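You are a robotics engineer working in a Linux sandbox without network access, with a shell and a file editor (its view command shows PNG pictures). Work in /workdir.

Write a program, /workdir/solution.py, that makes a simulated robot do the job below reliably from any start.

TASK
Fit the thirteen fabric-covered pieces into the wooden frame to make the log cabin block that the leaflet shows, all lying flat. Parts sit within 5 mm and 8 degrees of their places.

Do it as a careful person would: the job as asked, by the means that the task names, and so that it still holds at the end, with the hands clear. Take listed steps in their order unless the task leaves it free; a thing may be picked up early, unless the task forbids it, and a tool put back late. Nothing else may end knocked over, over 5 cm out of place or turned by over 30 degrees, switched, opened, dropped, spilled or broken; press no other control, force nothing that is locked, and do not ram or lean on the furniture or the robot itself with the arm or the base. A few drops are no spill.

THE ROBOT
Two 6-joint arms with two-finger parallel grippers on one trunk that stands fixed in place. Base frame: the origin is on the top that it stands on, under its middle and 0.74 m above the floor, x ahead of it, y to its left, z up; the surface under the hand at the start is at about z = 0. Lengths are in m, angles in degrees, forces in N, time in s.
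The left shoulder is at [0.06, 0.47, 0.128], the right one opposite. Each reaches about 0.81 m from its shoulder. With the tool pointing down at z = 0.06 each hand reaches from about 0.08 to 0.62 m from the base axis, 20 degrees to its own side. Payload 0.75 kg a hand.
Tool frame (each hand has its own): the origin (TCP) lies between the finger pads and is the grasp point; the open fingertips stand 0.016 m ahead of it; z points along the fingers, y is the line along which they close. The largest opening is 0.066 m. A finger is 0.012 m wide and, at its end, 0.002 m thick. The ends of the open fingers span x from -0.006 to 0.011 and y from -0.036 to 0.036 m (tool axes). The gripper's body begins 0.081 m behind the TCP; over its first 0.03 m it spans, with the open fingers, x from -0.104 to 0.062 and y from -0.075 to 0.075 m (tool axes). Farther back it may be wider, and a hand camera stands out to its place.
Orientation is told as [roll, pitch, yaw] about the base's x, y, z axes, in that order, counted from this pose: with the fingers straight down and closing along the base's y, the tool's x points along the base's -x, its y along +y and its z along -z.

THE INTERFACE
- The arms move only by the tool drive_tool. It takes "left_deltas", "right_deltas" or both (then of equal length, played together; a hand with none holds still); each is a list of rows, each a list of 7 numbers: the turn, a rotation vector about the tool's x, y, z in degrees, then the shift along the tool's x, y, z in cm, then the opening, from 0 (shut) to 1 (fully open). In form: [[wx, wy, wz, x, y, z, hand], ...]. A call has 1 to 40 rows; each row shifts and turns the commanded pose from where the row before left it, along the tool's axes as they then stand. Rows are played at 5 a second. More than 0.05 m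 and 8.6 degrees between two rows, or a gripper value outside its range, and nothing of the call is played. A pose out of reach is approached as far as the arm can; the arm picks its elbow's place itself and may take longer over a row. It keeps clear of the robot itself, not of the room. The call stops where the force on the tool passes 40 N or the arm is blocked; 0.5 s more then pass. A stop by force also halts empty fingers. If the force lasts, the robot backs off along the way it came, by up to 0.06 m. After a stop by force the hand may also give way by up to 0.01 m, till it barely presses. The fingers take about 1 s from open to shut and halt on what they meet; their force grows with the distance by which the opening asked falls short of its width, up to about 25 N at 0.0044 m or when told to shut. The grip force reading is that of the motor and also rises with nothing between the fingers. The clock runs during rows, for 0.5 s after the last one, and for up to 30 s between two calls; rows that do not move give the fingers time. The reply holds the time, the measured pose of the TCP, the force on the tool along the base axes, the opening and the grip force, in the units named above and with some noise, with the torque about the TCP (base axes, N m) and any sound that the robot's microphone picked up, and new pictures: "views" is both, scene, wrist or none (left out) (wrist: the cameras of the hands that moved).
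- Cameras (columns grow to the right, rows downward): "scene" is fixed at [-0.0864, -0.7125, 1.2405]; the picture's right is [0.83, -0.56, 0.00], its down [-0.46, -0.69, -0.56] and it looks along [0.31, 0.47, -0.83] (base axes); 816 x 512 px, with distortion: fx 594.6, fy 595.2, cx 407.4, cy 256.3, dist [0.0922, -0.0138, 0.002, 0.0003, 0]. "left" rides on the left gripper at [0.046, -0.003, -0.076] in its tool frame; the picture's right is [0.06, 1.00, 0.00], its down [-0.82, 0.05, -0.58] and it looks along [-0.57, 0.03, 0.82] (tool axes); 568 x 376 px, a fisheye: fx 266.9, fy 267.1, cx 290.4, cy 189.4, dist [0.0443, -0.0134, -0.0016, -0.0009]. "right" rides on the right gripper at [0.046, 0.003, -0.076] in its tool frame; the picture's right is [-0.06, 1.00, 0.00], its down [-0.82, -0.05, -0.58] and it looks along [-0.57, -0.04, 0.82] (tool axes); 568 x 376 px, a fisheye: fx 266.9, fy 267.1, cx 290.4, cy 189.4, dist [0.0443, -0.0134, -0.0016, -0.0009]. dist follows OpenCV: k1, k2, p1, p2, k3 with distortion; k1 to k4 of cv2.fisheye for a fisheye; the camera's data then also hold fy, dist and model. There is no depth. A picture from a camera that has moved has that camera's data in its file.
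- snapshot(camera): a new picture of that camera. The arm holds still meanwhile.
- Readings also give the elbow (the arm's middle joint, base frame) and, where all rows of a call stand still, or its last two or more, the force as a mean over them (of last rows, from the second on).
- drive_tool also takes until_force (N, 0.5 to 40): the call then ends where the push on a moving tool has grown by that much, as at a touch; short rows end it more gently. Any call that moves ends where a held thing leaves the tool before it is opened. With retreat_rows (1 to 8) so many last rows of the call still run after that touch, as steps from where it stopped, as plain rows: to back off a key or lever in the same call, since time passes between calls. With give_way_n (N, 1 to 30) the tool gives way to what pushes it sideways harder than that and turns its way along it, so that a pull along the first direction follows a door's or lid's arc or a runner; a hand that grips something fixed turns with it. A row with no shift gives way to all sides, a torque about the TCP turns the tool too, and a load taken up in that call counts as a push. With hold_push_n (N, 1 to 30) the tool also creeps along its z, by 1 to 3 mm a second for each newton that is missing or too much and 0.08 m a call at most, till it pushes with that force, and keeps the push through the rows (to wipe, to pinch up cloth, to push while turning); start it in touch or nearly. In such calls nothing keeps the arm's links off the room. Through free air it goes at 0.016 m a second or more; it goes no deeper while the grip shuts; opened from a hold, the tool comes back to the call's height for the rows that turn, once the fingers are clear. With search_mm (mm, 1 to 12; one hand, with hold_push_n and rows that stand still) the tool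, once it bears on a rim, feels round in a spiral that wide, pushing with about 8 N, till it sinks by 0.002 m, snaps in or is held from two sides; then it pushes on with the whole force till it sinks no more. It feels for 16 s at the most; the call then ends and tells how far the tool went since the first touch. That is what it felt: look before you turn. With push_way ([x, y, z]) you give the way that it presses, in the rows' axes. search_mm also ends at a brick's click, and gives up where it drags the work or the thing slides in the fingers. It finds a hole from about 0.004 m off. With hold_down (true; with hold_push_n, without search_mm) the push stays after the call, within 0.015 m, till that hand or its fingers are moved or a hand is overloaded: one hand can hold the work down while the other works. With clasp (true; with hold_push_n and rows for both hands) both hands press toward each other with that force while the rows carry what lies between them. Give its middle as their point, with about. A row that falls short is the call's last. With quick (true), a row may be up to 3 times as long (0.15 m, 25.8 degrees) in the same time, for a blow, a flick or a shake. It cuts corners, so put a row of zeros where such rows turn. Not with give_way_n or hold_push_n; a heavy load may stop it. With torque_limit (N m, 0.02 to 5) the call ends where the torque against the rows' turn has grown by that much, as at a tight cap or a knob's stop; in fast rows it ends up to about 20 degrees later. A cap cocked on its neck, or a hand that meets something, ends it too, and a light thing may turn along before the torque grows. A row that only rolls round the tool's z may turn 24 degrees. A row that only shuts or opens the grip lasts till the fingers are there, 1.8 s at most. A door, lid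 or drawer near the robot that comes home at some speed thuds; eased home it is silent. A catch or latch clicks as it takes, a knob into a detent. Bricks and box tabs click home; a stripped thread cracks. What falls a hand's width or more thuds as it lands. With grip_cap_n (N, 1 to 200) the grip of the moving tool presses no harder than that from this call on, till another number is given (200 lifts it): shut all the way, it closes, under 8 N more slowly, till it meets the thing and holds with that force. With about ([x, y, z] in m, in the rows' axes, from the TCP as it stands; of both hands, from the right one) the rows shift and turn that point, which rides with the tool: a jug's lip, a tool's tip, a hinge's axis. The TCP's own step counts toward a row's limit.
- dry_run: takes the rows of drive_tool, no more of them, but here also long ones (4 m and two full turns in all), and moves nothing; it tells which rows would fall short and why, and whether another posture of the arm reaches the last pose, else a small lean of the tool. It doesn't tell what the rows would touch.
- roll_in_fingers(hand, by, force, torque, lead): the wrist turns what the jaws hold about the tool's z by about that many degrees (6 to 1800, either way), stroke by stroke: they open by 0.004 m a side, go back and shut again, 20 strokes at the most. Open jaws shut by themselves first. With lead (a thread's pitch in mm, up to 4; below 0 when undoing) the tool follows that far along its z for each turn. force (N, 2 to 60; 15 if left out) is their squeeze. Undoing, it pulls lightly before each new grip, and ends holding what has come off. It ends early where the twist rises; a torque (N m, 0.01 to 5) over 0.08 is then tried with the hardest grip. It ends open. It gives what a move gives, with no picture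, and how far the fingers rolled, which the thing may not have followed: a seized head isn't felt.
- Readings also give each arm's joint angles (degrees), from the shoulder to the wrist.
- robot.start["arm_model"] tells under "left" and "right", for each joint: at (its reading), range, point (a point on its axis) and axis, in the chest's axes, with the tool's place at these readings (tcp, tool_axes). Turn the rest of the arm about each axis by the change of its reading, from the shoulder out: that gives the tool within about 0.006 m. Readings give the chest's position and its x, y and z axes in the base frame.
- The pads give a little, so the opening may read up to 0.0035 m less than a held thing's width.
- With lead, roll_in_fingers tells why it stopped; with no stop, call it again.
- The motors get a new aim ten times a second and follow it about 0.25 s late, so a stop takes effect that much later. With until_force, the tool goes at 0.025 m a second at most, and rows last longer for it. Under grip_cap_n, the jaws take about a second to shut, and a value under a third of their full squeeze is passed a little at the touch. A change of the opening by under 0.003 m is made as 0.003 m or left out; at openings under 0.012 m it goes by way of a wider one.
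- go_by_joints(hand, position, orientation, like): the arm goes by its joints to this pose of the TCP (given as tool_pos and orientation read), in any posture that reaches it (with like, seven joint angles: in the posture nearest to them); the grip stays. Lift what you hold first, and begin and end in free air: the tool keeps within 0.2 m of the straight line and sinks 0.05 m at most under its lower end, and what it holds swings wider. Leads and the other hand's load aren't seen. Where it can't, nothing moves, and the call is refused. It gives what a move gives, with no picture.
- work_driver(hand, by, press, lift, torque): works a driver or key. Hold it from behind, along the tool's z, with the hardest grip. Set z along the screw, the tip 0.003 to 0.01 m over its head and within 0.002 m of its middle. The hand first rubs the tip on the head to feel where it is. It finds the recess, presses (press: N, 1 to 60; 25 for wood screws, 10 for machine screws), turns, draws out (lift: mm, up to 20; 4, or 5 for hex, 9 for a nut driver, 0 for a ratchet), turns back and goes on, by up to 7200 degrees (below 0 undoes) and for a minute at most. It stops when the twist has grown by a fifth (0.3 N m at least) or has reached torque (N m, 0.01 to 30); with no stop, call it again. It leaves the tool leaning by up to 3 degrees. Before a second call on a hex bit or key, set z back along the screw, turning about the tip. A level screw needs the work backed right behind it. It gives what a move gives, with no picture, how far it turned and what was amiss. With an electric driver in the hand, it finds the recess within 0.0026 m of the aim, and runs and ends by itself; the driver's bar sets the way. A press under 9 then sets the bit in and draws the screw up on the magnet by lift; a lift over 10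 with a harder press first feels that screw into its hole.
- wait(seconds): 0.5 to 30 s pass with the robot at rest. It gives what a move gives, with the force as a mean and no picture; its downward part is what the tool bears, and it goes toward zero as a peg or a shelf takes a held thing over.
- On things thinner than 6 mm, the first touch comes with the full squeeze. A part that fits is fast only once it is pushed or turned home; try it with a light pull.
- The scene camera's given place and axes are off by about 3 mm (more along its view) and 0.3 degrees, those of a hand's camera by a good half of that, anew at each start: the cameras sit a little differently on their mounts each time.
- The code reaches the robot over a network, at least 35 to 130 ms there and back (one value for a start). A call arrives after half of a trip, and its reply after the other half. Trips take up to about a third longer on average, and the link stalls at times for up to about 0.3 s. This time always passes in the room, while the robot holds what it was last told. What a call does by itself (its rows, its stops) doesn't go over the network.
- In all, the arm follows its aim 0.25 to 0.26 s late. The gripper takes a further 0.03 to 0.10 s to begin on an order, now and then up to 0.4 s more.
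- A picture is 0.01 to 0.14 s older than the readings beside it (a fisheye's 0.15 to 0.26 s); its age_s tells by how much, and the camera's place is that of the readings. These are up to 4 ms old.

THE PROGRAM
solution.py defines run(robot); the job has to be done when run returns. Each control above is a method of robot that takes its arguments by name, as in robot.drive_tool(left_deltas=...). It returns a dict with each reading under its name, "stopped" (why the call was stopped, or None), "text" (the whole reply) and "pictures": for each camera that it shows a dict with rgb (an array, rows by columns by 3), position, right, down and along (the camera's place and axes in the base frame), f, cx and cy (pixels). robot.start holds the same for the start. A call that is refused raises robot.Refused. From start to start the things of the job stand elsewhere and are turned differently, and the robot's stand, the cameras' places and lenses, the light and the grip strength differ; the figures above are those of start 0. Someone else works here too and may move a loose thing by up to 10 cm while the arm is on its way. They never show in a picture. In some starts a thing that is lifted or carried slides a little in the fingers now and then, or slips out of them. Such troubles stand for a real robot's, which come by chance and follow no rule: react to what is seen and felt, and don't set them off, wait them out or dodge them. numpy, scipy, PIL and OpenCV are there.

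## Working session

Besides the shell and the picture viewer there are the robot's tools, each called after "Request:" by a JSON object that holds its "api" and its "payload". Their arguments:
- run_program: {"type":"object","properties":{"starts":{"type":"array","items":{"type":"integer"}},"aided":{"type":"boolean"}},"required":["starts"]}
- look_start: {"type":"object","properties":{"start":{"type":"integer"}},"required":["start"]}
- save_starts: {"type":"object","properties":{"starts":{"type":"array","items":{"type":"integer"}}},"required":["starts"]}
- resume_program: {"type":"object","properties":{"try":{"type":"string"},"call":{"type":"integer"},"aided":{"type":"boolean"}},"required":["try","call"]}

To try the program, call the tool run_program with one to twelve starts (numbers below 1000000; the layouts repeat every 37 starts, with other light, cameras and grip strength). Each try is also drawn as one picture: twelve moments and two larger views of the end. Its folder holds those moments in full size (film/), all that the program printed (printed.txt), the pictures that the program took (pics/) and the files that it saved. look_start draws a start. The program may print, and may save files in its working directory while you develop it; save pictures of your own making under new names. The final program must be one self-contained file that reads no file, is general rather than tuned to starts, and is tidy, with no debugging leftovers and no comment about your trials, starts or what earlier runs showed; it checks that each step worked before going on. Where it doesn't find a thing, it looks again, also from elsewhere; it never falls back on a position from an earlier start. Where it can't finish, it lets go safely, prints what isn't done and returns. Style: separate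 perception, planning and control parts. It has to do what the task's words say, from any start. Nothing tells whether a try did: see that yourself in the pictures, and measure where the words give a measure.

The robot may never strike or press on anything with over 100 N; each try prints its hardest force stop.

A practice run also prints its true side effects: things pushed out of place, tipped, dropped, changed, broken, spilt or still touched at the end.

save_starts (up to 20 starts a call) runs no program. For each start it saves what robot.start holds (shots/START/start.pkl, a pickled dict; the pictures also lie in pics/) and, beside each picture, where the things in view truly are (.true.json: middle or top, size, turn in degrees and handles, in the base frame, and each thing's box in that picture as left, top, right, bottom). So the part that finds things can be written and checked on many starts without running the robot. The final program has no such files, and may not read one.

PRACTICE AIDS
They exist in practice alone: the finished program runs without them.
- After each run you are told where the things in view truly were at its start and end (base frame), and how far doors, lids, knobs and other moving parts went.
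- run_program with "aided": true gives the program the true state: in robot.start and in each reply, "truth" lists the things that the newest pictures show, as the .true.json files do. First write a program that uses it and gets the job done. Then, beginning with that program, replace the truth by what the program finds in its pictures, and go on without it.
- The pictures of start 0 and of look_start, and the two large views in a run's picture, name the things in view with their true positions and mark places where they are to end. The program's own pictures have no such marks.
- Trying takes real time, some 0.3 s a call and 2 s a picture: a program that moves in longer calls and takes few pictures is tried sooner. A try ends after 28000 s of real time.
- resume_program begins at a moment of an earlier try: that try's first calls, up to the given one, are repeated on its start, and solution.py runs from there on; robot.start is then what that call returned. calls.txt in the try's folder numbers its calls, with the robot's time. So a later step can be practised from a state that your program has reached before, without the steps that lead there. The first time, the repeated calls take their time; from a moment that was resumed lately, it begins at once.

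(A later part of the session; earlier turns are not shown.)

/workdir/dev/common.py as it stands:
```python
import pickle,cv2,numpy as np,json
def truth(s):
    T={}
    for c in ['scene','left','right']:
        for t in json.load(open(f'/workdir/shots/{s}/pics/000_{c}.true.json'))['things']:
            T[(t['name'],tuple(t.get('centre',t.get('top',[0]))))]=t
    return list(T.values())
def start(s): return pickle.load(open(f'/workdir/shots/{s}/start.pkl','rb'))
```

View /workdir/v/lay.png

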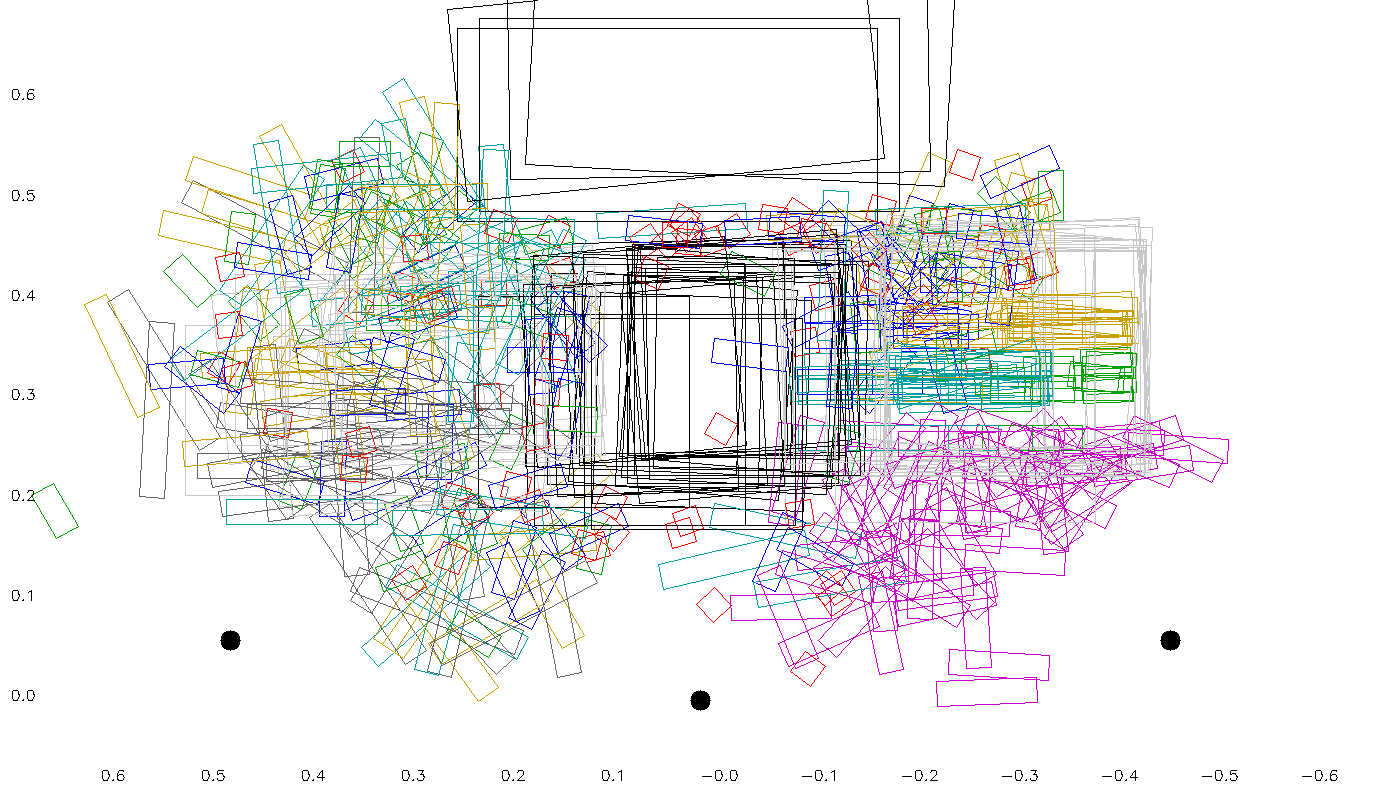

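```bash
cd /workdir; python3 -c "
import sys; sys.path.insert(0,'dev')
from common import *
cols={}
ims=[]
for s in range(37):
    im=np.full((330,620,3),255,np.uint8)
    def P(x,y): return (int(340-y*480),int(310-x*480))
    for t in sorted(truth(s),key=lambda t:'fabric' in t['name']):
        if 'yaw' not in t: continue
        c=t['centre'];a=np.radians(t['yaw']);L,W=t['size'][:2]
        u=np.array([np.cos(a),np.sin(a)]);v=np.array([-u[1],u[0]])
        pts=[P(*(np.array(c[:2])+i*L/2*u+j*W/2*v)) for i,j in [(1,1),(1,-1),(-1,-1),(-1,1)]]
        if 'fabric' in t['name']:
            cv2.fillPoly(im,[np.array(pts)],(0,0,255) if t['tilt']>8 else (0,160,255) if t['tilt']>0 else (255,100,0))
        else: cv2.polylines(im,[np.array(pts)],True,(170,170,170) if 'board' in t['name'] else (0,0,0),1)
    for y in (-.47,0,.47): cv2.circle(im,P(.06 if y else 0,y),int(480*(.1 if y else .045)),(0,0,0),1)
    cv2.putText(im,str(s),(5,25),0,0.9,(0,0,255),2)
    cv2.rectangle(im,(0,0),(619,329),(0,0,0))
    ims.append(cv2.resize(im,None,fx=.6,fy=.6,interpolation=cv2.INTER_AREA))
ims+= [ims[0]*0]*3
cv2.imwrite('v/lay.png',np.vstack([np.hstack(ims[5*r:5*r+5]) for r in range(8)]))
"
```

```text
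(no output)
```

View /workdir/v/lay.png

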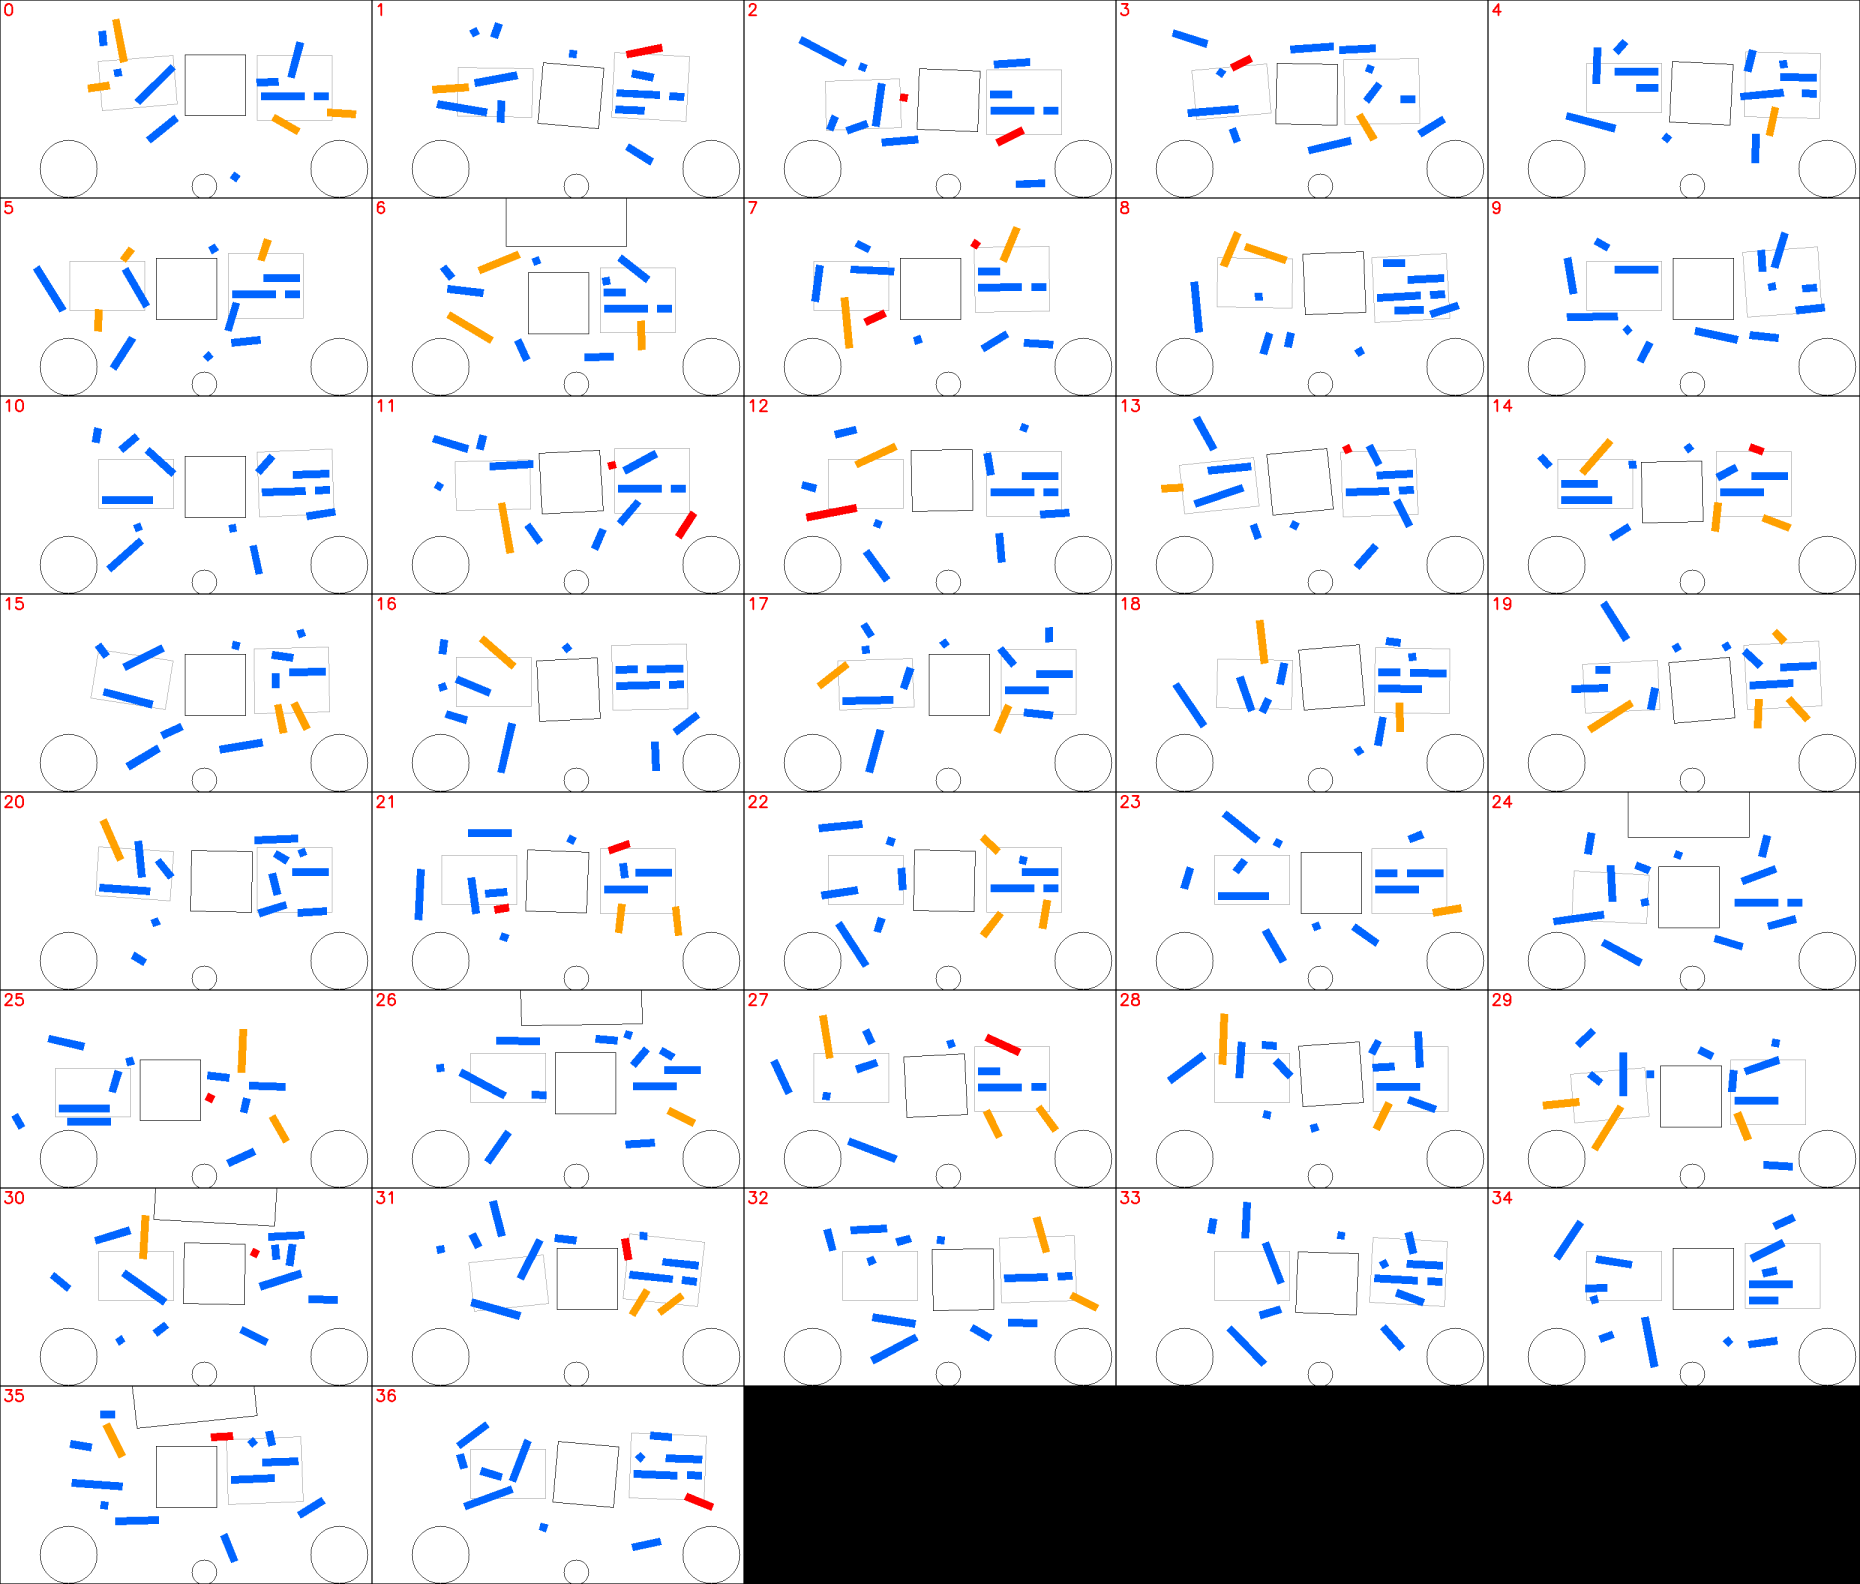

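Request:
{"api": "look_start", "payload": {"start": 6}}

```text
clock: 0.0
left_tool_pos: [0.3145, 0.2775, 0.3161]
left_orientation: [0.7, 0.8, 0.0]
left_force: [0.1, 0.0, -0.8]
left_moment: [-0.01, 0.01, 0.0]
left_finger_gap: 0.066
left_gripper_force: 0.0
left_joint angles: [37.1, -4.7, 0.0, 78.4, 0.0, 107.4, 37.1]
left_elbow: [0.0881, 0.449, 0.432]
right_tool_pos: [0.3478, -0.0488, 0.2102]
right_orientation: [-1.1, 0.8, 0.5]
right_force: [-1.0, -1.5, -0.8]
right_moment: [0.01, -0.01, -0.02]
right_finger_gap: 0.066
right_gripper_force: 0.1
right_joint angles: [55.6, 35.8, 0.0, 40.0, 0.1, 105.5, 55.1]
right_elbow: [0.186, -0.285, 0.336]
chest position: [0.0, 0.0, 0.128]
chest axes: [[1.0, -0.0002, 0.0], [0.0002, 1.0, 0.0], [0.0, 0.0, 1.0]]
pictures: runs/003_start6/pics/000_scene.png, runs/003_start6/pics/000_right.png, runs/003_start6/pics/000_left.png
```

View /workdir/runs/003_start6/pics/000_scene.png

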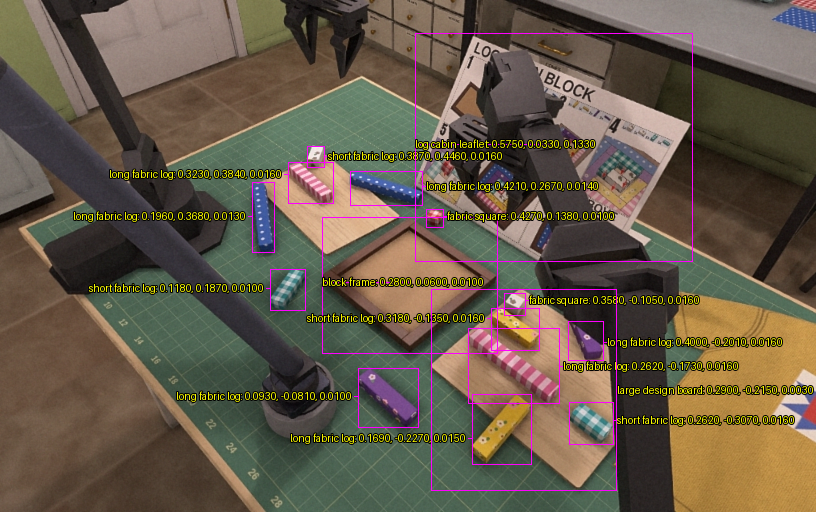

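```bash
cd /workdir; python3 -c "
import sys; sys.path.insert(0,'dev')
from common import *
ims=[]
for s in [6,24,26,35]:
    im=start(s)['pictures']['right']['rgb'][:,:,::-1]
    ims.append(cv2.resize(im[::-1,::-1],None,fx=1.7,fy=1.7,interpolation=cv2.INTER_CUBIC))
cv2.imwrite('v/a.jpg',np.vstack([np.hstack(ims[:2]),np.hstack(ims[2:])]),[1,92])
"
```

```text
(no output)
```

View /workdir/v/a.jpg

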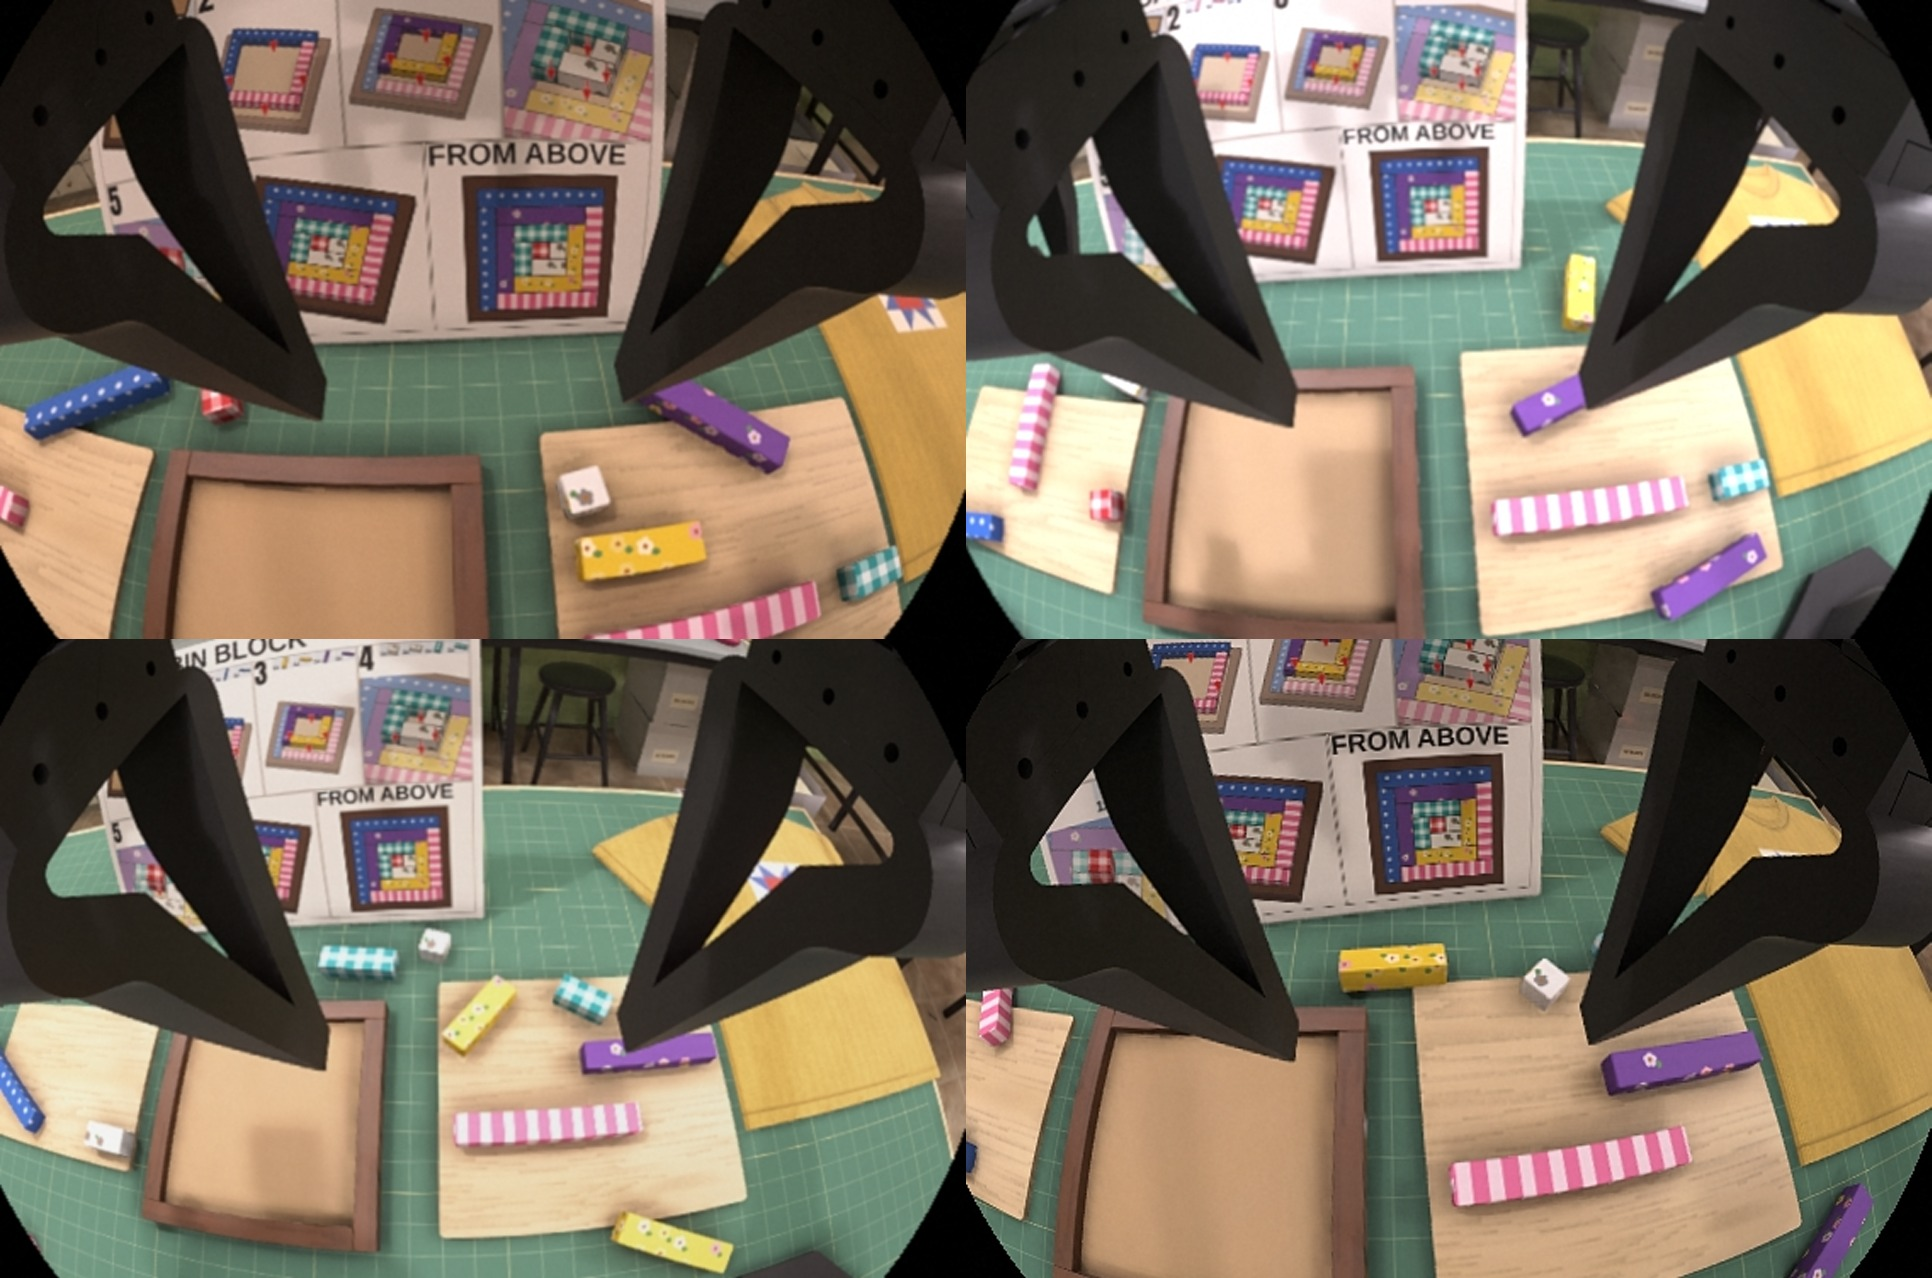

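```bash
cd /workdir; cat > dev/explib.py <<'E'
import numpy as np, pickle, time, os
from scipy.spatial.transform import Rotation as Rot
R0=np.diag([-1.,1,-1])
def rpy2R(o): return Rot.from_euler('xyz',o,degrees=True).as_matrix()@R0
def R2rpy(R): return Rot.from_matrix(R@R0).as_euler('xyz',degrees=True)
LOG=[]
class Arm:
    def __init__(s,robot,side):
        s.robot=robot;s.side=side;s.read(robot.start);s.cp=s.p.copy();s.cR=s.R.copy();s.g=1.0
    def read(s,r):
        s.r=r
        if s.side+'_tool_pos' in r:
            s.p=np.array(r[s.side+'_tool_pos']);s.R=rpy2R(r[s.side+'_orientation']);s.q=np.array(r[s.side+'_joint angles'])
    def log(s,tag,r):
        LOG.append(dict(tag=tag,side=s.side,cp=s.cp.copy(),cR=s.cR.copy(),r=r))
    def go(s,p,o=None,g=None,step=.03,astep=8,hold=0,tag='',**kw):
        p=np.array(p,float);R=s.cR if o is None else rpy2R(o)
        if g is not None: s.g=g
        w=Rot.from_matrix(s.cR.T@R).as_rotvec()
        n=max(1,int(np.ceil(max(np.linalg.norm(p-s.cp)/step,np.degrees(np.linalg.norm(w))/astep))))
        rows=[];Rk=s.cR.copy()
        for k in range(n):
            rows.append([*np.degrees(w/n),*(Rk.T@(p-s.cp)/n*100),s.g]);Rk=Rk@Rot.from_rotvec(w/n).as_matrix()
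        rows+=[[0,0,0,0,0,0,s.g]]*hold
        rows=[[float(x) for x in r] for r in rows]
        t=time.time()
        for k in range(0,len(rows),40):
            r=s.robot.drive_tool(**{s.side+'_deltas':rows[k:k+40]},**kw)
        s.cp=p;s.cR=R;s.read(r);s.log(tag,r)
        print(s.side[0],tag,'t=%.1f'%r['clock'],'cmd',np.round(p*1000,1),'err',np.round((s.p-p)*1000,1),'ang',np.round(np.degrees(Rot.from_matrix(s.R@R.T).as_rotvec()),1),'F',r[s.side+'_force'],'gap',r[s.side+'_finger_gap'],r['stopped'] or '','%.1fs'%(time.time()-t))
        return r
    def snap(s,cam=None,tag='snap'):
        r=s.robot.snapshot(camera=cam or s.side);s.read(r);s.log(tag,r);return r
def save(): pickle.dump(LOG,open('log.pkl','wb'))
E
cat > dev/e1.py <<'E'
def run(robot):
    print(os.getcwd(), os.path.exists('/workdir/dev'), os.cpu_count())
    R=Arm(robot,'right');L=Arm(robot,'left')
    try:
        r=R.go(R.cp,tag='zero');print(r['text']);print(r.keys())
        R.go(R.cp,tag='zero')
        L.go([.25,.42,.25],[0,0,0],tag='away')
        t=time.time();r=R.snap();print(r['text'],r.keys(),time.time()-t)
        R.go([.33,-.04,.2],[0,0,0]);R.snap()
        R.go([.40,-.10,.13],[0,-10,0]);R.snap()
        R.go([.33,-.04,.10],[0,0,0]);R.snap()
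        R.snap('scene')
        R.go([.33,-.04,.05],[0,0,0]);R.snap()
        R.go([.33,-.04,.05],[0,0,0],g=.38,hold=4);R.snap()
        p=np.array([.33,-.04,.05])
        for ax in range(3):
            for d in [1]*6+[-1]*6:
                p[ax]+=d*.001;R.go(p,tag='fine')
        R.go([.33,-.04,.12],[0,0,0],g=1)
        for yaw in [45,90,-45,-90]:
            R.go([.33,-.04,.12],[0,0,yaw]);R.snap()
        R.go([.33,-.04,.12],[0,0,0])
        for p in [(.2,-.15,.15),(.2,-.15,.06),(.15,-.25,.15),(.3,-.35,.15),(.3,-.35,.25),(.45,-.35,.25)]:
            R.go(p,[0,0,0]);R.snap()
        R.snap('scene')
    finally: save()
E
cat dev/explib.py dev/e1.py > solution.py
```

```text
(no output)
```

Request:
{"api": "run_program", "payload": {"starts": [0], "aided": true}}

```text
start 0: the program ran to its end; ended at 62 s after 74 calls; force stops 0; side effects: none; picture: runs/004_start0/film.png
truly, at the start (base frame, m): block frame middle [0.35, -0.04, 0.01], turned -90.0 degrees; fabric square middle [0.393, 0.299, 0.016], turned 6.0 degrees; fabric square middle [0.031, -0.108, 0.01], turned -37.0 degrees; short fabric log middle [0.512, 0.351, 0.01], turned 5.0 degrees; short fabric log middle [0.312, -0.407, 0.016], turned -90.0 degrees; short fabric log middle [0.344, 0.365, 0.015], turned -83.0 degrees; short fabric log middle [0.361, -0.221, 0.016], turned -88.0 degrees; long fabric log middle [0.252, -0.478, 0.014], turned -94.0 degrees; long fabric log middle [0.213, -0.284, 0.014], turned -120.0 degrees; long fabric log middle [0.437, -0.318, 0.016], turned -15.0 degrees; long fabric log middle [0.197, 0.144, 0.01], turned -51.0 degrees; long fabric log middle [0.312, -0.273, 0.016], turned -90.0 degrees; long fabric log middle [0.505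, 0.292, 0.013], turned -169.0 degrees; long fabric log middle [0.352, 0.169, 0.016], turned -45.0 degrees; small design board middle [0.358, 0.23, 0.003], turned -85.0 degrees; large design board middle [0.34, -0.315, 0.003], turned -90.0 degrees
truly, at the end (base frame, m): block frame middle [0.35, -0.04, 0.01], turned -90.0 degrees; fabric square middle [0.393, 0.299, 0.016], turned 6.0 degrees; fabric square middle [0.031, -0.108, 0.01], turned -37.0 degrees; short fabric log middle [0.512, 0.351, 0.01], turned 5.0 degrees; short fabric log middle [0.312, -0.407, 0.016], turned -90.0 degrees; short fabric log middle [0.344, 0.365, 0.015], turned -83.0 degrees; short fabric log middle [0.361, -0.221, 0.016], turned -88.0 degrees; long fabric log middle [0.252, -0.478, 0.014], turned -94.0 degrees; long fabric log middle [0.213, -0.284, 0.014], turned -120.0 degrees; long fabric log middle [0.437, -0.318, 0.016], turned -15.0 degrees; long fabric log middle [0.197, 0.144, 0.01], turned -51.0 degrees; long fabric log middle [0.312, -0.273, 0.016], turned -90.0 degrees; long fabric log middle [0.505, 0.292, 0.013], turned -169.0 degrees; long fabric log middle [0.352, 0.169, 0.016], turned -45.0 degrees; large design board middle [0.34, -0.315, 0.003], turned -90.0 degrees; small design board middle [0.358, 0.23, 0.003], turned -85.0 degrees
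1] F [7.2, 12.5, -0.6] gap 0.0254  0.8s
r fine t=31.7 cmd [330. -40.  53.] err [ 0.6  0.5 -6.3] ang [-0.7  0.2  0.1] F [6.5, 10.4, -1.3] gap 0.0254  0.9s
r fine t=32.5 cmd [330. -40.  54.] err [ 0.  -0.2 -7.1] ang [-0.9  0.3  0.1] F [3.2, 5.2, -2.2] gap 0.0254  0.9s
r fine t=33.2 cmd [330. -40.  55.] err [-0.2 -0.7 -8. ] ang [-1.   0.4  0.1] F [1.7, 2.4, -3.2] gap 0.0254  0.7s
r fine t=34.0 cmd [330. -40.  56.] err [-0.2 -0.7 -8.8] ang [-1.   0.4  0.1] F [4.4, 6.1, -2.8] gap 0.0254  0.9s
r fine t=34.7 cmd [330. -40.  55.] err [-0.2 -0.7 -7.7] ang [-1.   0.4  0.1] F [4.4, 5.9, -2.7] gap 0.0254  0.8s
r fine t=35.5 cmd [330. -40.  54.] err [ 0.  -0.3 -6.6] ang [-0.8  0.3  0.1] F [5.0, 7.9, -1.2] gap 0.0254  1.6s
r fine t=36.2 cmd [330. -40.  53.] err [-0.2 -0.1 -5.5] ang [-0.8  0.3  0.1] F [4.3, 7.6, -2.1] gap 0.0254  0.8s
r fine t=37.0 cmd [330. -40.  52.] err [-0.1  0.1 -4.4] ang [-0.8  0.2  0.1] F [3.2, 4.7, -2.1] gap 0.0254  0.8s
r fine t=37.7 cmd [330. -40.  51.] err [ 0.6  0.7 -3.5] ang [-0.6  0.1  0.1] F [2.5, 5.8, -0.3] gap 0.0254  0.9s
r fine t=38.5 cmd [330. -40.  50.] err [ 0.8  1.  -2.5] ang [-0.5 -0.   0.1] F [4.0, 7.1, 0.5] gap 0.0254  0.7s
r  t=39.6 cmd [330. -40. 120.] err [ -0.7  -2.1 -13.5] ang [-1.7  0.8  0. ] F [-0.5, -0.2, -5.3] gap 0.0653  1.2s
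r  t=41.4 cmd [330. -40. 120.] err [ -0.1  -1.2 -10.6] ang [-1.3  0.5 -0.8] F [0.4, 0.9, -4.7] gap 0.0653  1.8s
r  t=43.2 cmd [330. -40. 120.] err [ 1.1  0.6 -9. ] ang [-0.9  0.2 -0.5] F [6.9, 10.9, -1.2] gap 0.0653  1.5s
r  t=47.2 cmd [330. -40. 120.] err [ 0.4  0.5 -7.5] ang [-0.8  0.3  0.5] F [6.8, 10.7, -0.2] gap 0.0653  3.9s
r  t=49.0 cmd [330. -40. 120.] err [ 0.2  0.  -7.2] ang [-0.9  0.3  0.5] F [3.0, 5.3, -2.3] gap 0.0653  1.8s
r  t=52.0 cmd [330. -40. 120.] err [ 0.1 -0.1 -6.8] ang [-0.9  0.3 -0.3] F [0.0, 1.4, -1.5] gap 0.0653  3.1s
r  t=53.8 cmd [ 200. -150.  150.] err [ 2.3  1.8 -2. ] ang [-0.4 -0.2  0.2] F [4.4, 9.0, 2.5] gap 0.0653  2.0s
r  t=55.0 cmd [ 200. -150.   60.] err [1.8 1.5 6.1] ang [ 0.5 -0.6  0.2] F [1.0, 0.2, 2.7] gap 0.0653  1.2s
r  t=56.6 cmd [ 150. -250.  150.] err [ 2.2  1.9 -0.6] ang [ 0.3 -0.6  0.1] F [3.5, 5.5, 2.0] gap 0.0653  1.7s
r  t=58.6 cmd [ 300. -350.  150.] err [-4.6  0.5 -2.1] ang [0.2 0.2 0.1] F [-7.2, -2.1, -2.9] gap 0.0653  1.6s
r  t=60.0 cmd [ 300. -350.  250.] err [-2.9  0.4 -6. ] ang [-0.   0.7  0.2] F [-2.1, 1.2, -5.2] gap 0.0653  1.7s
r  t=61.8 cmd [ 450. -350.  250.] err [-3.4  1.  -2.2] ang [0.3 0.4 0.1] F [-11.5, -2.6, -5.5] gap 0.0653  2.3s
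```

```bash
cd /workdir; ls runs/004_start0 runs/004_start0/pics | head -40; cut -c1-170 runs/004_start0/printed.txt | head -90; head -5 runs/004_start0/calls.txt | cut -c1-300
```

```text
runs/004_start0:
calls.txt
film
film.png
log.pkl
pics
printed.txt
solution.py

runs/004_start0/pics:
000_left.json
000_left.png
000_right.json
000_right.png
000_scene.json
000_scene.png
004_right.json
004_right.png
007_right.json
007_right.png
009_right.json
009_right.png
011_right.json
011_right.png
012_scene.json
012_scene.png
014_right.json
014_right.png
016_right.json
016_right.png
061_right.json
061_right.png
063_right.json
063_right.png
066_right.json
066_right.png
068_right.json
068_right.png
072_right.json
072_right.png
/workdir/runs/004_start0 True 2
r zero t=0.8 cmd [ 327.6 -127.8  211.5] err [0.2 0.3 0. ] ang [ 0.  -0.1 -0. ] F [-0.4, 1.2, 1.0] gap 0.066  1.0s
clock: 0.8
left_tool_pos: [0.3191, 0.1503, 0.2362]
left_orientation: [1.0, 0.9, -0.3]
left_force: [-1.2, 0.7, -2.0]
left_mean force: [-1.01, 0.73, -0.73]
left_moment: [0.0, -0.14, -0.01]
left_finger_gap: 0.066
left_gripper_force: 0.0
left_joint angles: [50.9, 11.3, 0.0, 73.8, 0.1, 96.2, 50.6]
left_elbow: [0.1339, 0.379, 0.411]
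right_tool_pos: [0.3278, -0.1275, 0.2115]
right_orientation: [-0.9, 0.8, 0.5]
right_force: [-0.4, 1.2, 1.0]
right_mean force: [0.63, 1.2, 0.88]
right_moment: [-0.12, -0.02, -0.02]
right_finger_gap: 0.066
right_gripper_force: 0.0
right_joint angles: [51.9, 15.8, 0.0, 72.1, 0.2, 93.3, 51.4]
right_elbow: [0.1461, -0.3599, 0.4001]
right joints allow a turn about the tool's z of: [120.0, -220.0]
chest position: [0.0002, 0.0, 0.1281]
chest axes: [[1.0, 0.0, 0.0], [0.0, 1.0, 0.0], [0.0, 0.0, 1.0]]
dict_keys(['stopped', 'text', 'clock', 'left_tool_pos', 'left_orientation', 'left_force', 'left_mean force', 'left_moment', 'left_finger_gap', 'left_gripper_force', 'left
r zero t=1.5 cmd [ 327.6 -127.8  211.5] err [ 0.2  0.3 -0.1] ang [ 0.  -0.1 -0. ] F [1.2, 0.9, 0.9] gap 0.066  0.9s
l away t=4.1 cmd [250. 420. 250.] err [3.1 0.5 1.2] ang [-0.5 -0.3  0.3] F [4.3, -2.1, 3.0] gap 0.066  3.4s
taken dict_keys(['stopped', 'text', 'taken', 'truth', 'pictures']) 1.6716206073760986
r  t=5.3 cmd [330. -40. 200.] err [ 0.1 -2.3  0.5] ang [-0.4  0.1  0.2] F [-9.0, -14.7, -6.2] gap 0.066  1.4s
r  t=6.7 cmd [ 400. -100.  130.] err [ 0.5  2.6 -7.4] ang [-0.5  0.9 -0.2] F [10.0, 13.0, 0.4] gap 0.066  2.1s
r  t=8.1 cmd [330. -40. 100.] err [ 0.1 -3.1  0.2] ang [-0.2 -0.2  0.1] F [-7.7, -12.9, -2.2] gap 0.066  1.9s
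r  t=9.1 cmd [330. -40.  50.] err [2.7 1.6 6.6] ang [ 0.5 -0.6  0.1] F [1.9, 1.2, 4.3] gap 0.066  1.4s
r  t=11.3 cmd [330. -40.  50.] err [2.6 1.7 4.8] ang [ 0.4 -0.5  0.1] F [0.8, 0.4, 3.2] gap 0.0254  2.9s
r fine t=12.2 cmd [331. -40.  50.] err [1.2 1.2 4.4] ang [ 0.2 -0.4  0.1] F [-2.1, -3.9, 1.1] gap 0.0254  1.0s
r fine t=12.9 cmd [332. -40.  50.] err [0.2 1.1 4. ] ang [ 0.2 -0.4  0.1] F [-3.9, -4.2, 0.8] gap 0.0254  1.0s
r fine t=13.7 cmd [333. -40.  50.] err [-1.2  0.2  2.7] ang [-0.1 -0.2  0.1] F [-7.1, -8.1, 0.6] gap 0.0254  0.9s
r fine t=14.4 cmd [334. -40.  50.] err [-2.2  0.2  2.4] ang [-0.1 -0.2  0.1] F [-5.7, -8.1, 0.2] gap 0.0254  2.1s
r fine t=15.2 cmd [335. -40.  50.] err [-2.8  0.1  0.7] ang [-0.3 -0.1  0.1] F [-8.6, -11.9, -1.1] gap 0.0254  1.1s
r fine t=15.9 cmd [336. -40.  50.] err [-2.5 -0.8  0.6] ang [-0.3 -0.1  0.1] F [-7.8, -10.3, -1.5] gap 0.0254  0.9s
r fine t=16.7 cmd [335. -40.  50.] err [-1.4 -0.7  0.7] ang [-0.3 -0.1  0.1] F [-8.2, -11.0, -1.2] gap 0.0254  1.0s
r fine t=17.4 cmd [334. -40.  50.] err [-0.3 -0.7  0.7] ang [-0.3 -0.1  0.1] F [-3.5, -4.3, 0.5] gap 0.0254  1.1s
r fine t=18.2 cmd [333. -40.  50.] err [ 0.9 -0.4  0.7] ang [-0.2 -0.1  0.1] F [0.1, 1.1, 1.3] gap 0.0254  1.1s
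r fine t=18.9 cmd [332. -40.  50.] err [ 1.9 -0.4  0.7] ang [-0.2 -0.1  0.1] F [1.1, 1.7, 0.7] gap 0.0254  1.1s
r fine t=19.7 cmd [331. -40.  50.] err [ 2.8 -0.2  0.6] ang [-0.2 -0.2  0.1] F [5.4, 4.5, 0.9] gap 0.0254  2.2s
r fine t=20.4 cmd [330. -40.  50.] err [ 3.7 -0.2  0.5] ang [-0.2 -0.2  0.1] F [2.9, 2.5, 0.2] gap 0.0254  0.9s
r fine t=21.2 cmd [330. -39.  50.] err [ 3.6 -1.2  0.4] ang [-0.2 -0.1  0.1] F [2.3, 2.3, 1.2] gap 0.0254  1.2s
r fine t=21.9 cmd [330. -38.  50.] err [ 2.4 -1.8  0.7] ang [-0.3 -0.1  0.1] F [-5.6, -10.9, -1.3] gap 0.0254  1.0s
r fine t=22.7 cmd [330. -37.  50.] err [ 2.3 -2.7  1. ] ang [-0.3 -0.1  0.1] F [-7.0, -12.9, -0.1] gap 0.0254  1.0s
r fine t=23.4 cmd [330. -36.  50.] err [ 1.8 -2.   1.2] ang [-0.3 -0.1  0.1] F [-6.7, -12.8, -0.7] gap 0.0254  1.0s
r fine t=24.2 cmd [330. -35.  50.] err [ 1.7 -2.8  1.2] ang [-0.3 -0.1  0.1] F [-7.0, -13.1, -1.5] gap 0.0254  0.9s
r fine t=24.9 cmd [330. -34.  50.] err [ 2.5 -2.9  1.2] ang [-0.3 -0.1  0.1] F [-7.0, -12.8, -1.1] gap 0.0254  2.0s
r fine t=25.7 cmd [330. -35.  50.] err [ 2.5 -1.8  1.3] ang [-0.3 -0.1  0.1] F [-3.9, -6.2, -0.4] gap 0.0254  1.0s
r fine t=26.4 cmd [330. -36.  50.] err [ 2.5 -0.7  1.3] ang [-0.3 -0.1  0.1] F [-3.5, -6.8, -0.4] gap 0.0254  1.0s
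r fine t=27.2 cmd [330. -37.  50.] err [2.7 0.6 1.2] ang [-0.2 -0.1  0.1] F [1.1, 0.9, 1.6] gap 0.0254  0.9s
r fine t=28.0 cmd [330. -38.  50.] err [2.8 2.3 1.3] ang [ 0.  -0.2  0.1] F [3.1, 5.0, 2.3] gap 0.0254  0.9s
r fine t=28.7 cmd [330. -39.  50.] err [ 1.9  1.9 -0.8] ang [-0.3 -0.1  0.1] F [4.3, 7.9, 0.8] gap 0.0254  0.9s
r fine t=29.5 cmd [330. -40.  50.] err [ 1.2  1.9 -2.2] ang [-0.4 -0.   0.1] F [5.6, 8.9, 0.7] gap 0.0254  0.7s
r fine t=30.2 cmd [330. -40.  51.] err [ 0.8  0.9 -4.3] ang [-0.6  0.1  0.1] F [6.7, 11.3, -0.5] gap 0.0254  1.5s
r fine t=31.0 cmd [330. -40.  52.] err [ 0.8  0.8 -5.3] ang [-0.6  0.1  0.1] F [7.2, 12.5, -0.6] gap 0.0254  0.8s
r fine t=31.7 cmd [330. -40.  53.] err [ 0.6  0.5 -6.3] ang [-0.7  0.2  0.1] F [6.5, 10.4, -1.3] gap 0.0254  0.9s
r fine t=32.5 cmd [330. -40.  54.] err [ 0.  -0.2 -7.1] ang [-0.9  0.3  0.1] F [3.2, 5.2, -2.2] gap 0.0254  0.9s
r fine t=33.2 cmd [330. -40.  55.] err [-0.2 -0.7 -8. ] ang [-1.   0.4  0.1] F [1.7, 2.4, -3.2] gap 0.0254  0.7s
r fine t=34.0 cmd [330. -40.  56.] err [-0.2 -0.7 -8.8] ang [-1.   0.4  0.1] F [4.4, 6.1, -2.8] gap 0.0254  0.9s
r fine t=34.7 cmd [330. -40.  55.] err [-0.2 -0.7 -7.7] ang [-1.   0.4  0.1] F [4.4, 5.9, -2.7] gap 0.0254  0.8s
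r fine t=35.5 cmd [330. -40.  54.] err [ 0.  -0.3 -6.6] ang [-0.8  0.3  0.1] F [5.0, 7.9, -1.2] gap 0.0254  1.6s
r fine t=36.2 cmd [330. -40.  53.] err [-0.2 -0.1 -5.5] ang [-0.8  0.3  0.1] F [4.3, 7.6, -2.1] gap 0.0254  0.8s
r fine t=37.0 cmd [330. -40.  52.] err [-0.1  0.1 -4.4] ang [-0.8  0.2  0.1] F [3.2, 4.7, -2.1] gap 0.0254  0.8s
r fine t=37.7 cmd [330. -40.  51.] err [ 0.6  0.7 -3.5] ang [-0.6  0.1  0.1] F [2.5, 5.8, -0.3] gap 0.0254  0.9s
r fine t=38.5 cmd [330. -40.  50.] err [ 0.8  1.  -2.5] ang [-0.5 -0.   0.1] F [4.0, 7.1, 0.5] gap 0.0254  0.7s
r  t=39.6 cmd [330. -40. 120.] err [ -0.7  -2.1 -13.5] ang [-1.7  0.8  0. ] F [-0.5, -0.2, -5.3] gap 0.0653  1.2s
r  t=41.4 cmd [330. -40. 120.] err [ -0.1  -1.2 -10.6] ang [-1.3  0.5 -0.8] F [0.4, 0.9, -4.7] gap 0.0653  1.8s
r  t=43.2 cmd [330. -40. 120.] err [ 1.1  0.6 -9. ] ang [-0.9  0.2 -0.5] F [6.9, 10.9, -1.2] gap 0.0653  1.5s
r  t=47.2 cmd [330. -40. 120.] err [ 0.4  0.5 -7.5] ang [-0.8  0.3  0.5] F [6.8, 10.7, -0.2] gap 0.0653  3.9s
r  t=49.0 cmd [330. -40. 120.] err [ 0.2  0.  -7.2] ang [-0.9  0.3  0.5] F [3.0, 5.3, -2.3] gap 0.0653  1.8s
r  t=52.0 cmd [330. -40. 120.] err [ 0.1 -0.1 -6.8] ang [-0.9  0.3 -0.3] F [0.0, 1.4, -1.5] gap 0.0653  3.1s
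r  t=53.8 cmd [ 200. -150.  150.] err [ 2.3  1.8 -2. ] ang [-0.4 -0.2  0.2] F [4.4, 9.0, 2.5] gap 0.0653  2.0s
r  t=55.0 cmd [ 200. -150.   60.] err [1.8 1.5 6.1] ang [ 0.5 -0.6  0.2] F [1.0, 0.2, 2.7] gap 0.0653  1.2s
r  t=56.6 cmd [ 150. -250.  150.] err [ 2.2  1.9 -0.6] ang [ 0.3 -0.6  0.1] F [3.5, 5.5, 2.0] gap 0.0653  1.7s
r  t=58.6 cmd [ 300. -350.  150.] err [-4.6  0.5 -2.1] ang [0.2 0.2 0.1] F [-7.2, -2.1, -2.9] gap 0.0653  1.6s
r  t=60.0 cmd [ 300. -350.  250.] err [-2.9  0.4 -6. ] ang [-0.   0.7  0.2] F [-2.1, 1.2, -5.2] gap 0.0653  1.7s
r  t=61.8 cmd [ 450. -350.  250.] err [-3.4  1.  -2.2] ang [0.3 0.4 0.1] F [-11.5, -2.6, -5.5] gap 0.0653  2.3s
1 0.8 s drive_tool
2 1.5 s drive_tool
3 4.1 s drive_tool
4 4.1 s snapshot
5 5.3 s drive_tool
```

```bash
cd /workdir; cat > dev/mont.py <<'E'
import sys,cv2,numpy as np
def mont(ims,out,cols=3,sc=1.0,labels=None):
    ims=[cv2.resize(i,None,fx=sc,fy=sc,interpolation=cv2.INTER_CUBIC if sc>1 else cv2.INTER_AREA) for i in ims]
    h=max(i.shape[0] for i in ims);w=max(i.shape[1] for i in ims)
    ims=[cv2.copyMakeBorder(i,0,h-i.shape[0],0,w-i.shape[1],0) for i in ims]
    if labels:
        for i,l in zip(ims,labels): cv2.putText(i,str(l),(4,16),0,.5,(0,0,0),3);cv2.putText(i,str(l),(4,16),0,.5,(0,255,255),1)
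    while len(ims)%cols: ims.append(ims[0]*0)
    cv2.imwrite(out,np.vstack([np.hstack(ims[k:k+cols]) for k in range(0,len(ims),cols)]),[1,92] if out.endswith('jpg') else [])
if __name__=='__main__':
    fs=sys.argv[3:]
    mont([cv2.imread(f) for f in fs],'/workdir/v/a.jpg',int(sys.argv[1]),float(sys.argv[2]),[f.split('/')[-1][:-4] for f in fs])
E
python3 dev/mont.py 3 1.1 $(ls runs/004_start0/pics/*_right.png | tail -n +3 | head -12); ls runs/004_start0/pics/*png
```

```text
runs/004_start0/pics/000_left.png
runs/004_start0/pics/000_right.png
runs/004_start0/pics/000_scene.png
runs/004_start0/pics/004_right.png
runs/004_start0/pics/007_right.png
runs/004_start0/pics/009_right.png
runs/004_start0/pics/011_right.png
runs/004_start0/pics/012_scene.png
runs/004_start0/pics/014_right.png
runs/004_start0/pics/016_right.png
runs/004_start0/pics/061_right.png
runs/004_start0/pics/063_right.png
runs/004_start0/pics/066_right.png
runs/004_start0/pics/068_right.png
runs/004_start0/pics/072_right.png
runs/004_start0/pics/074_right.png
runs/004_start0/pics/076_right.png
runs/004_start0/pics/078_right.png
runs/004_start0/pics/081_right.png
runs/004_start0/pics/083_right.png
runs/004_start0/pics/084_scene.png
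```

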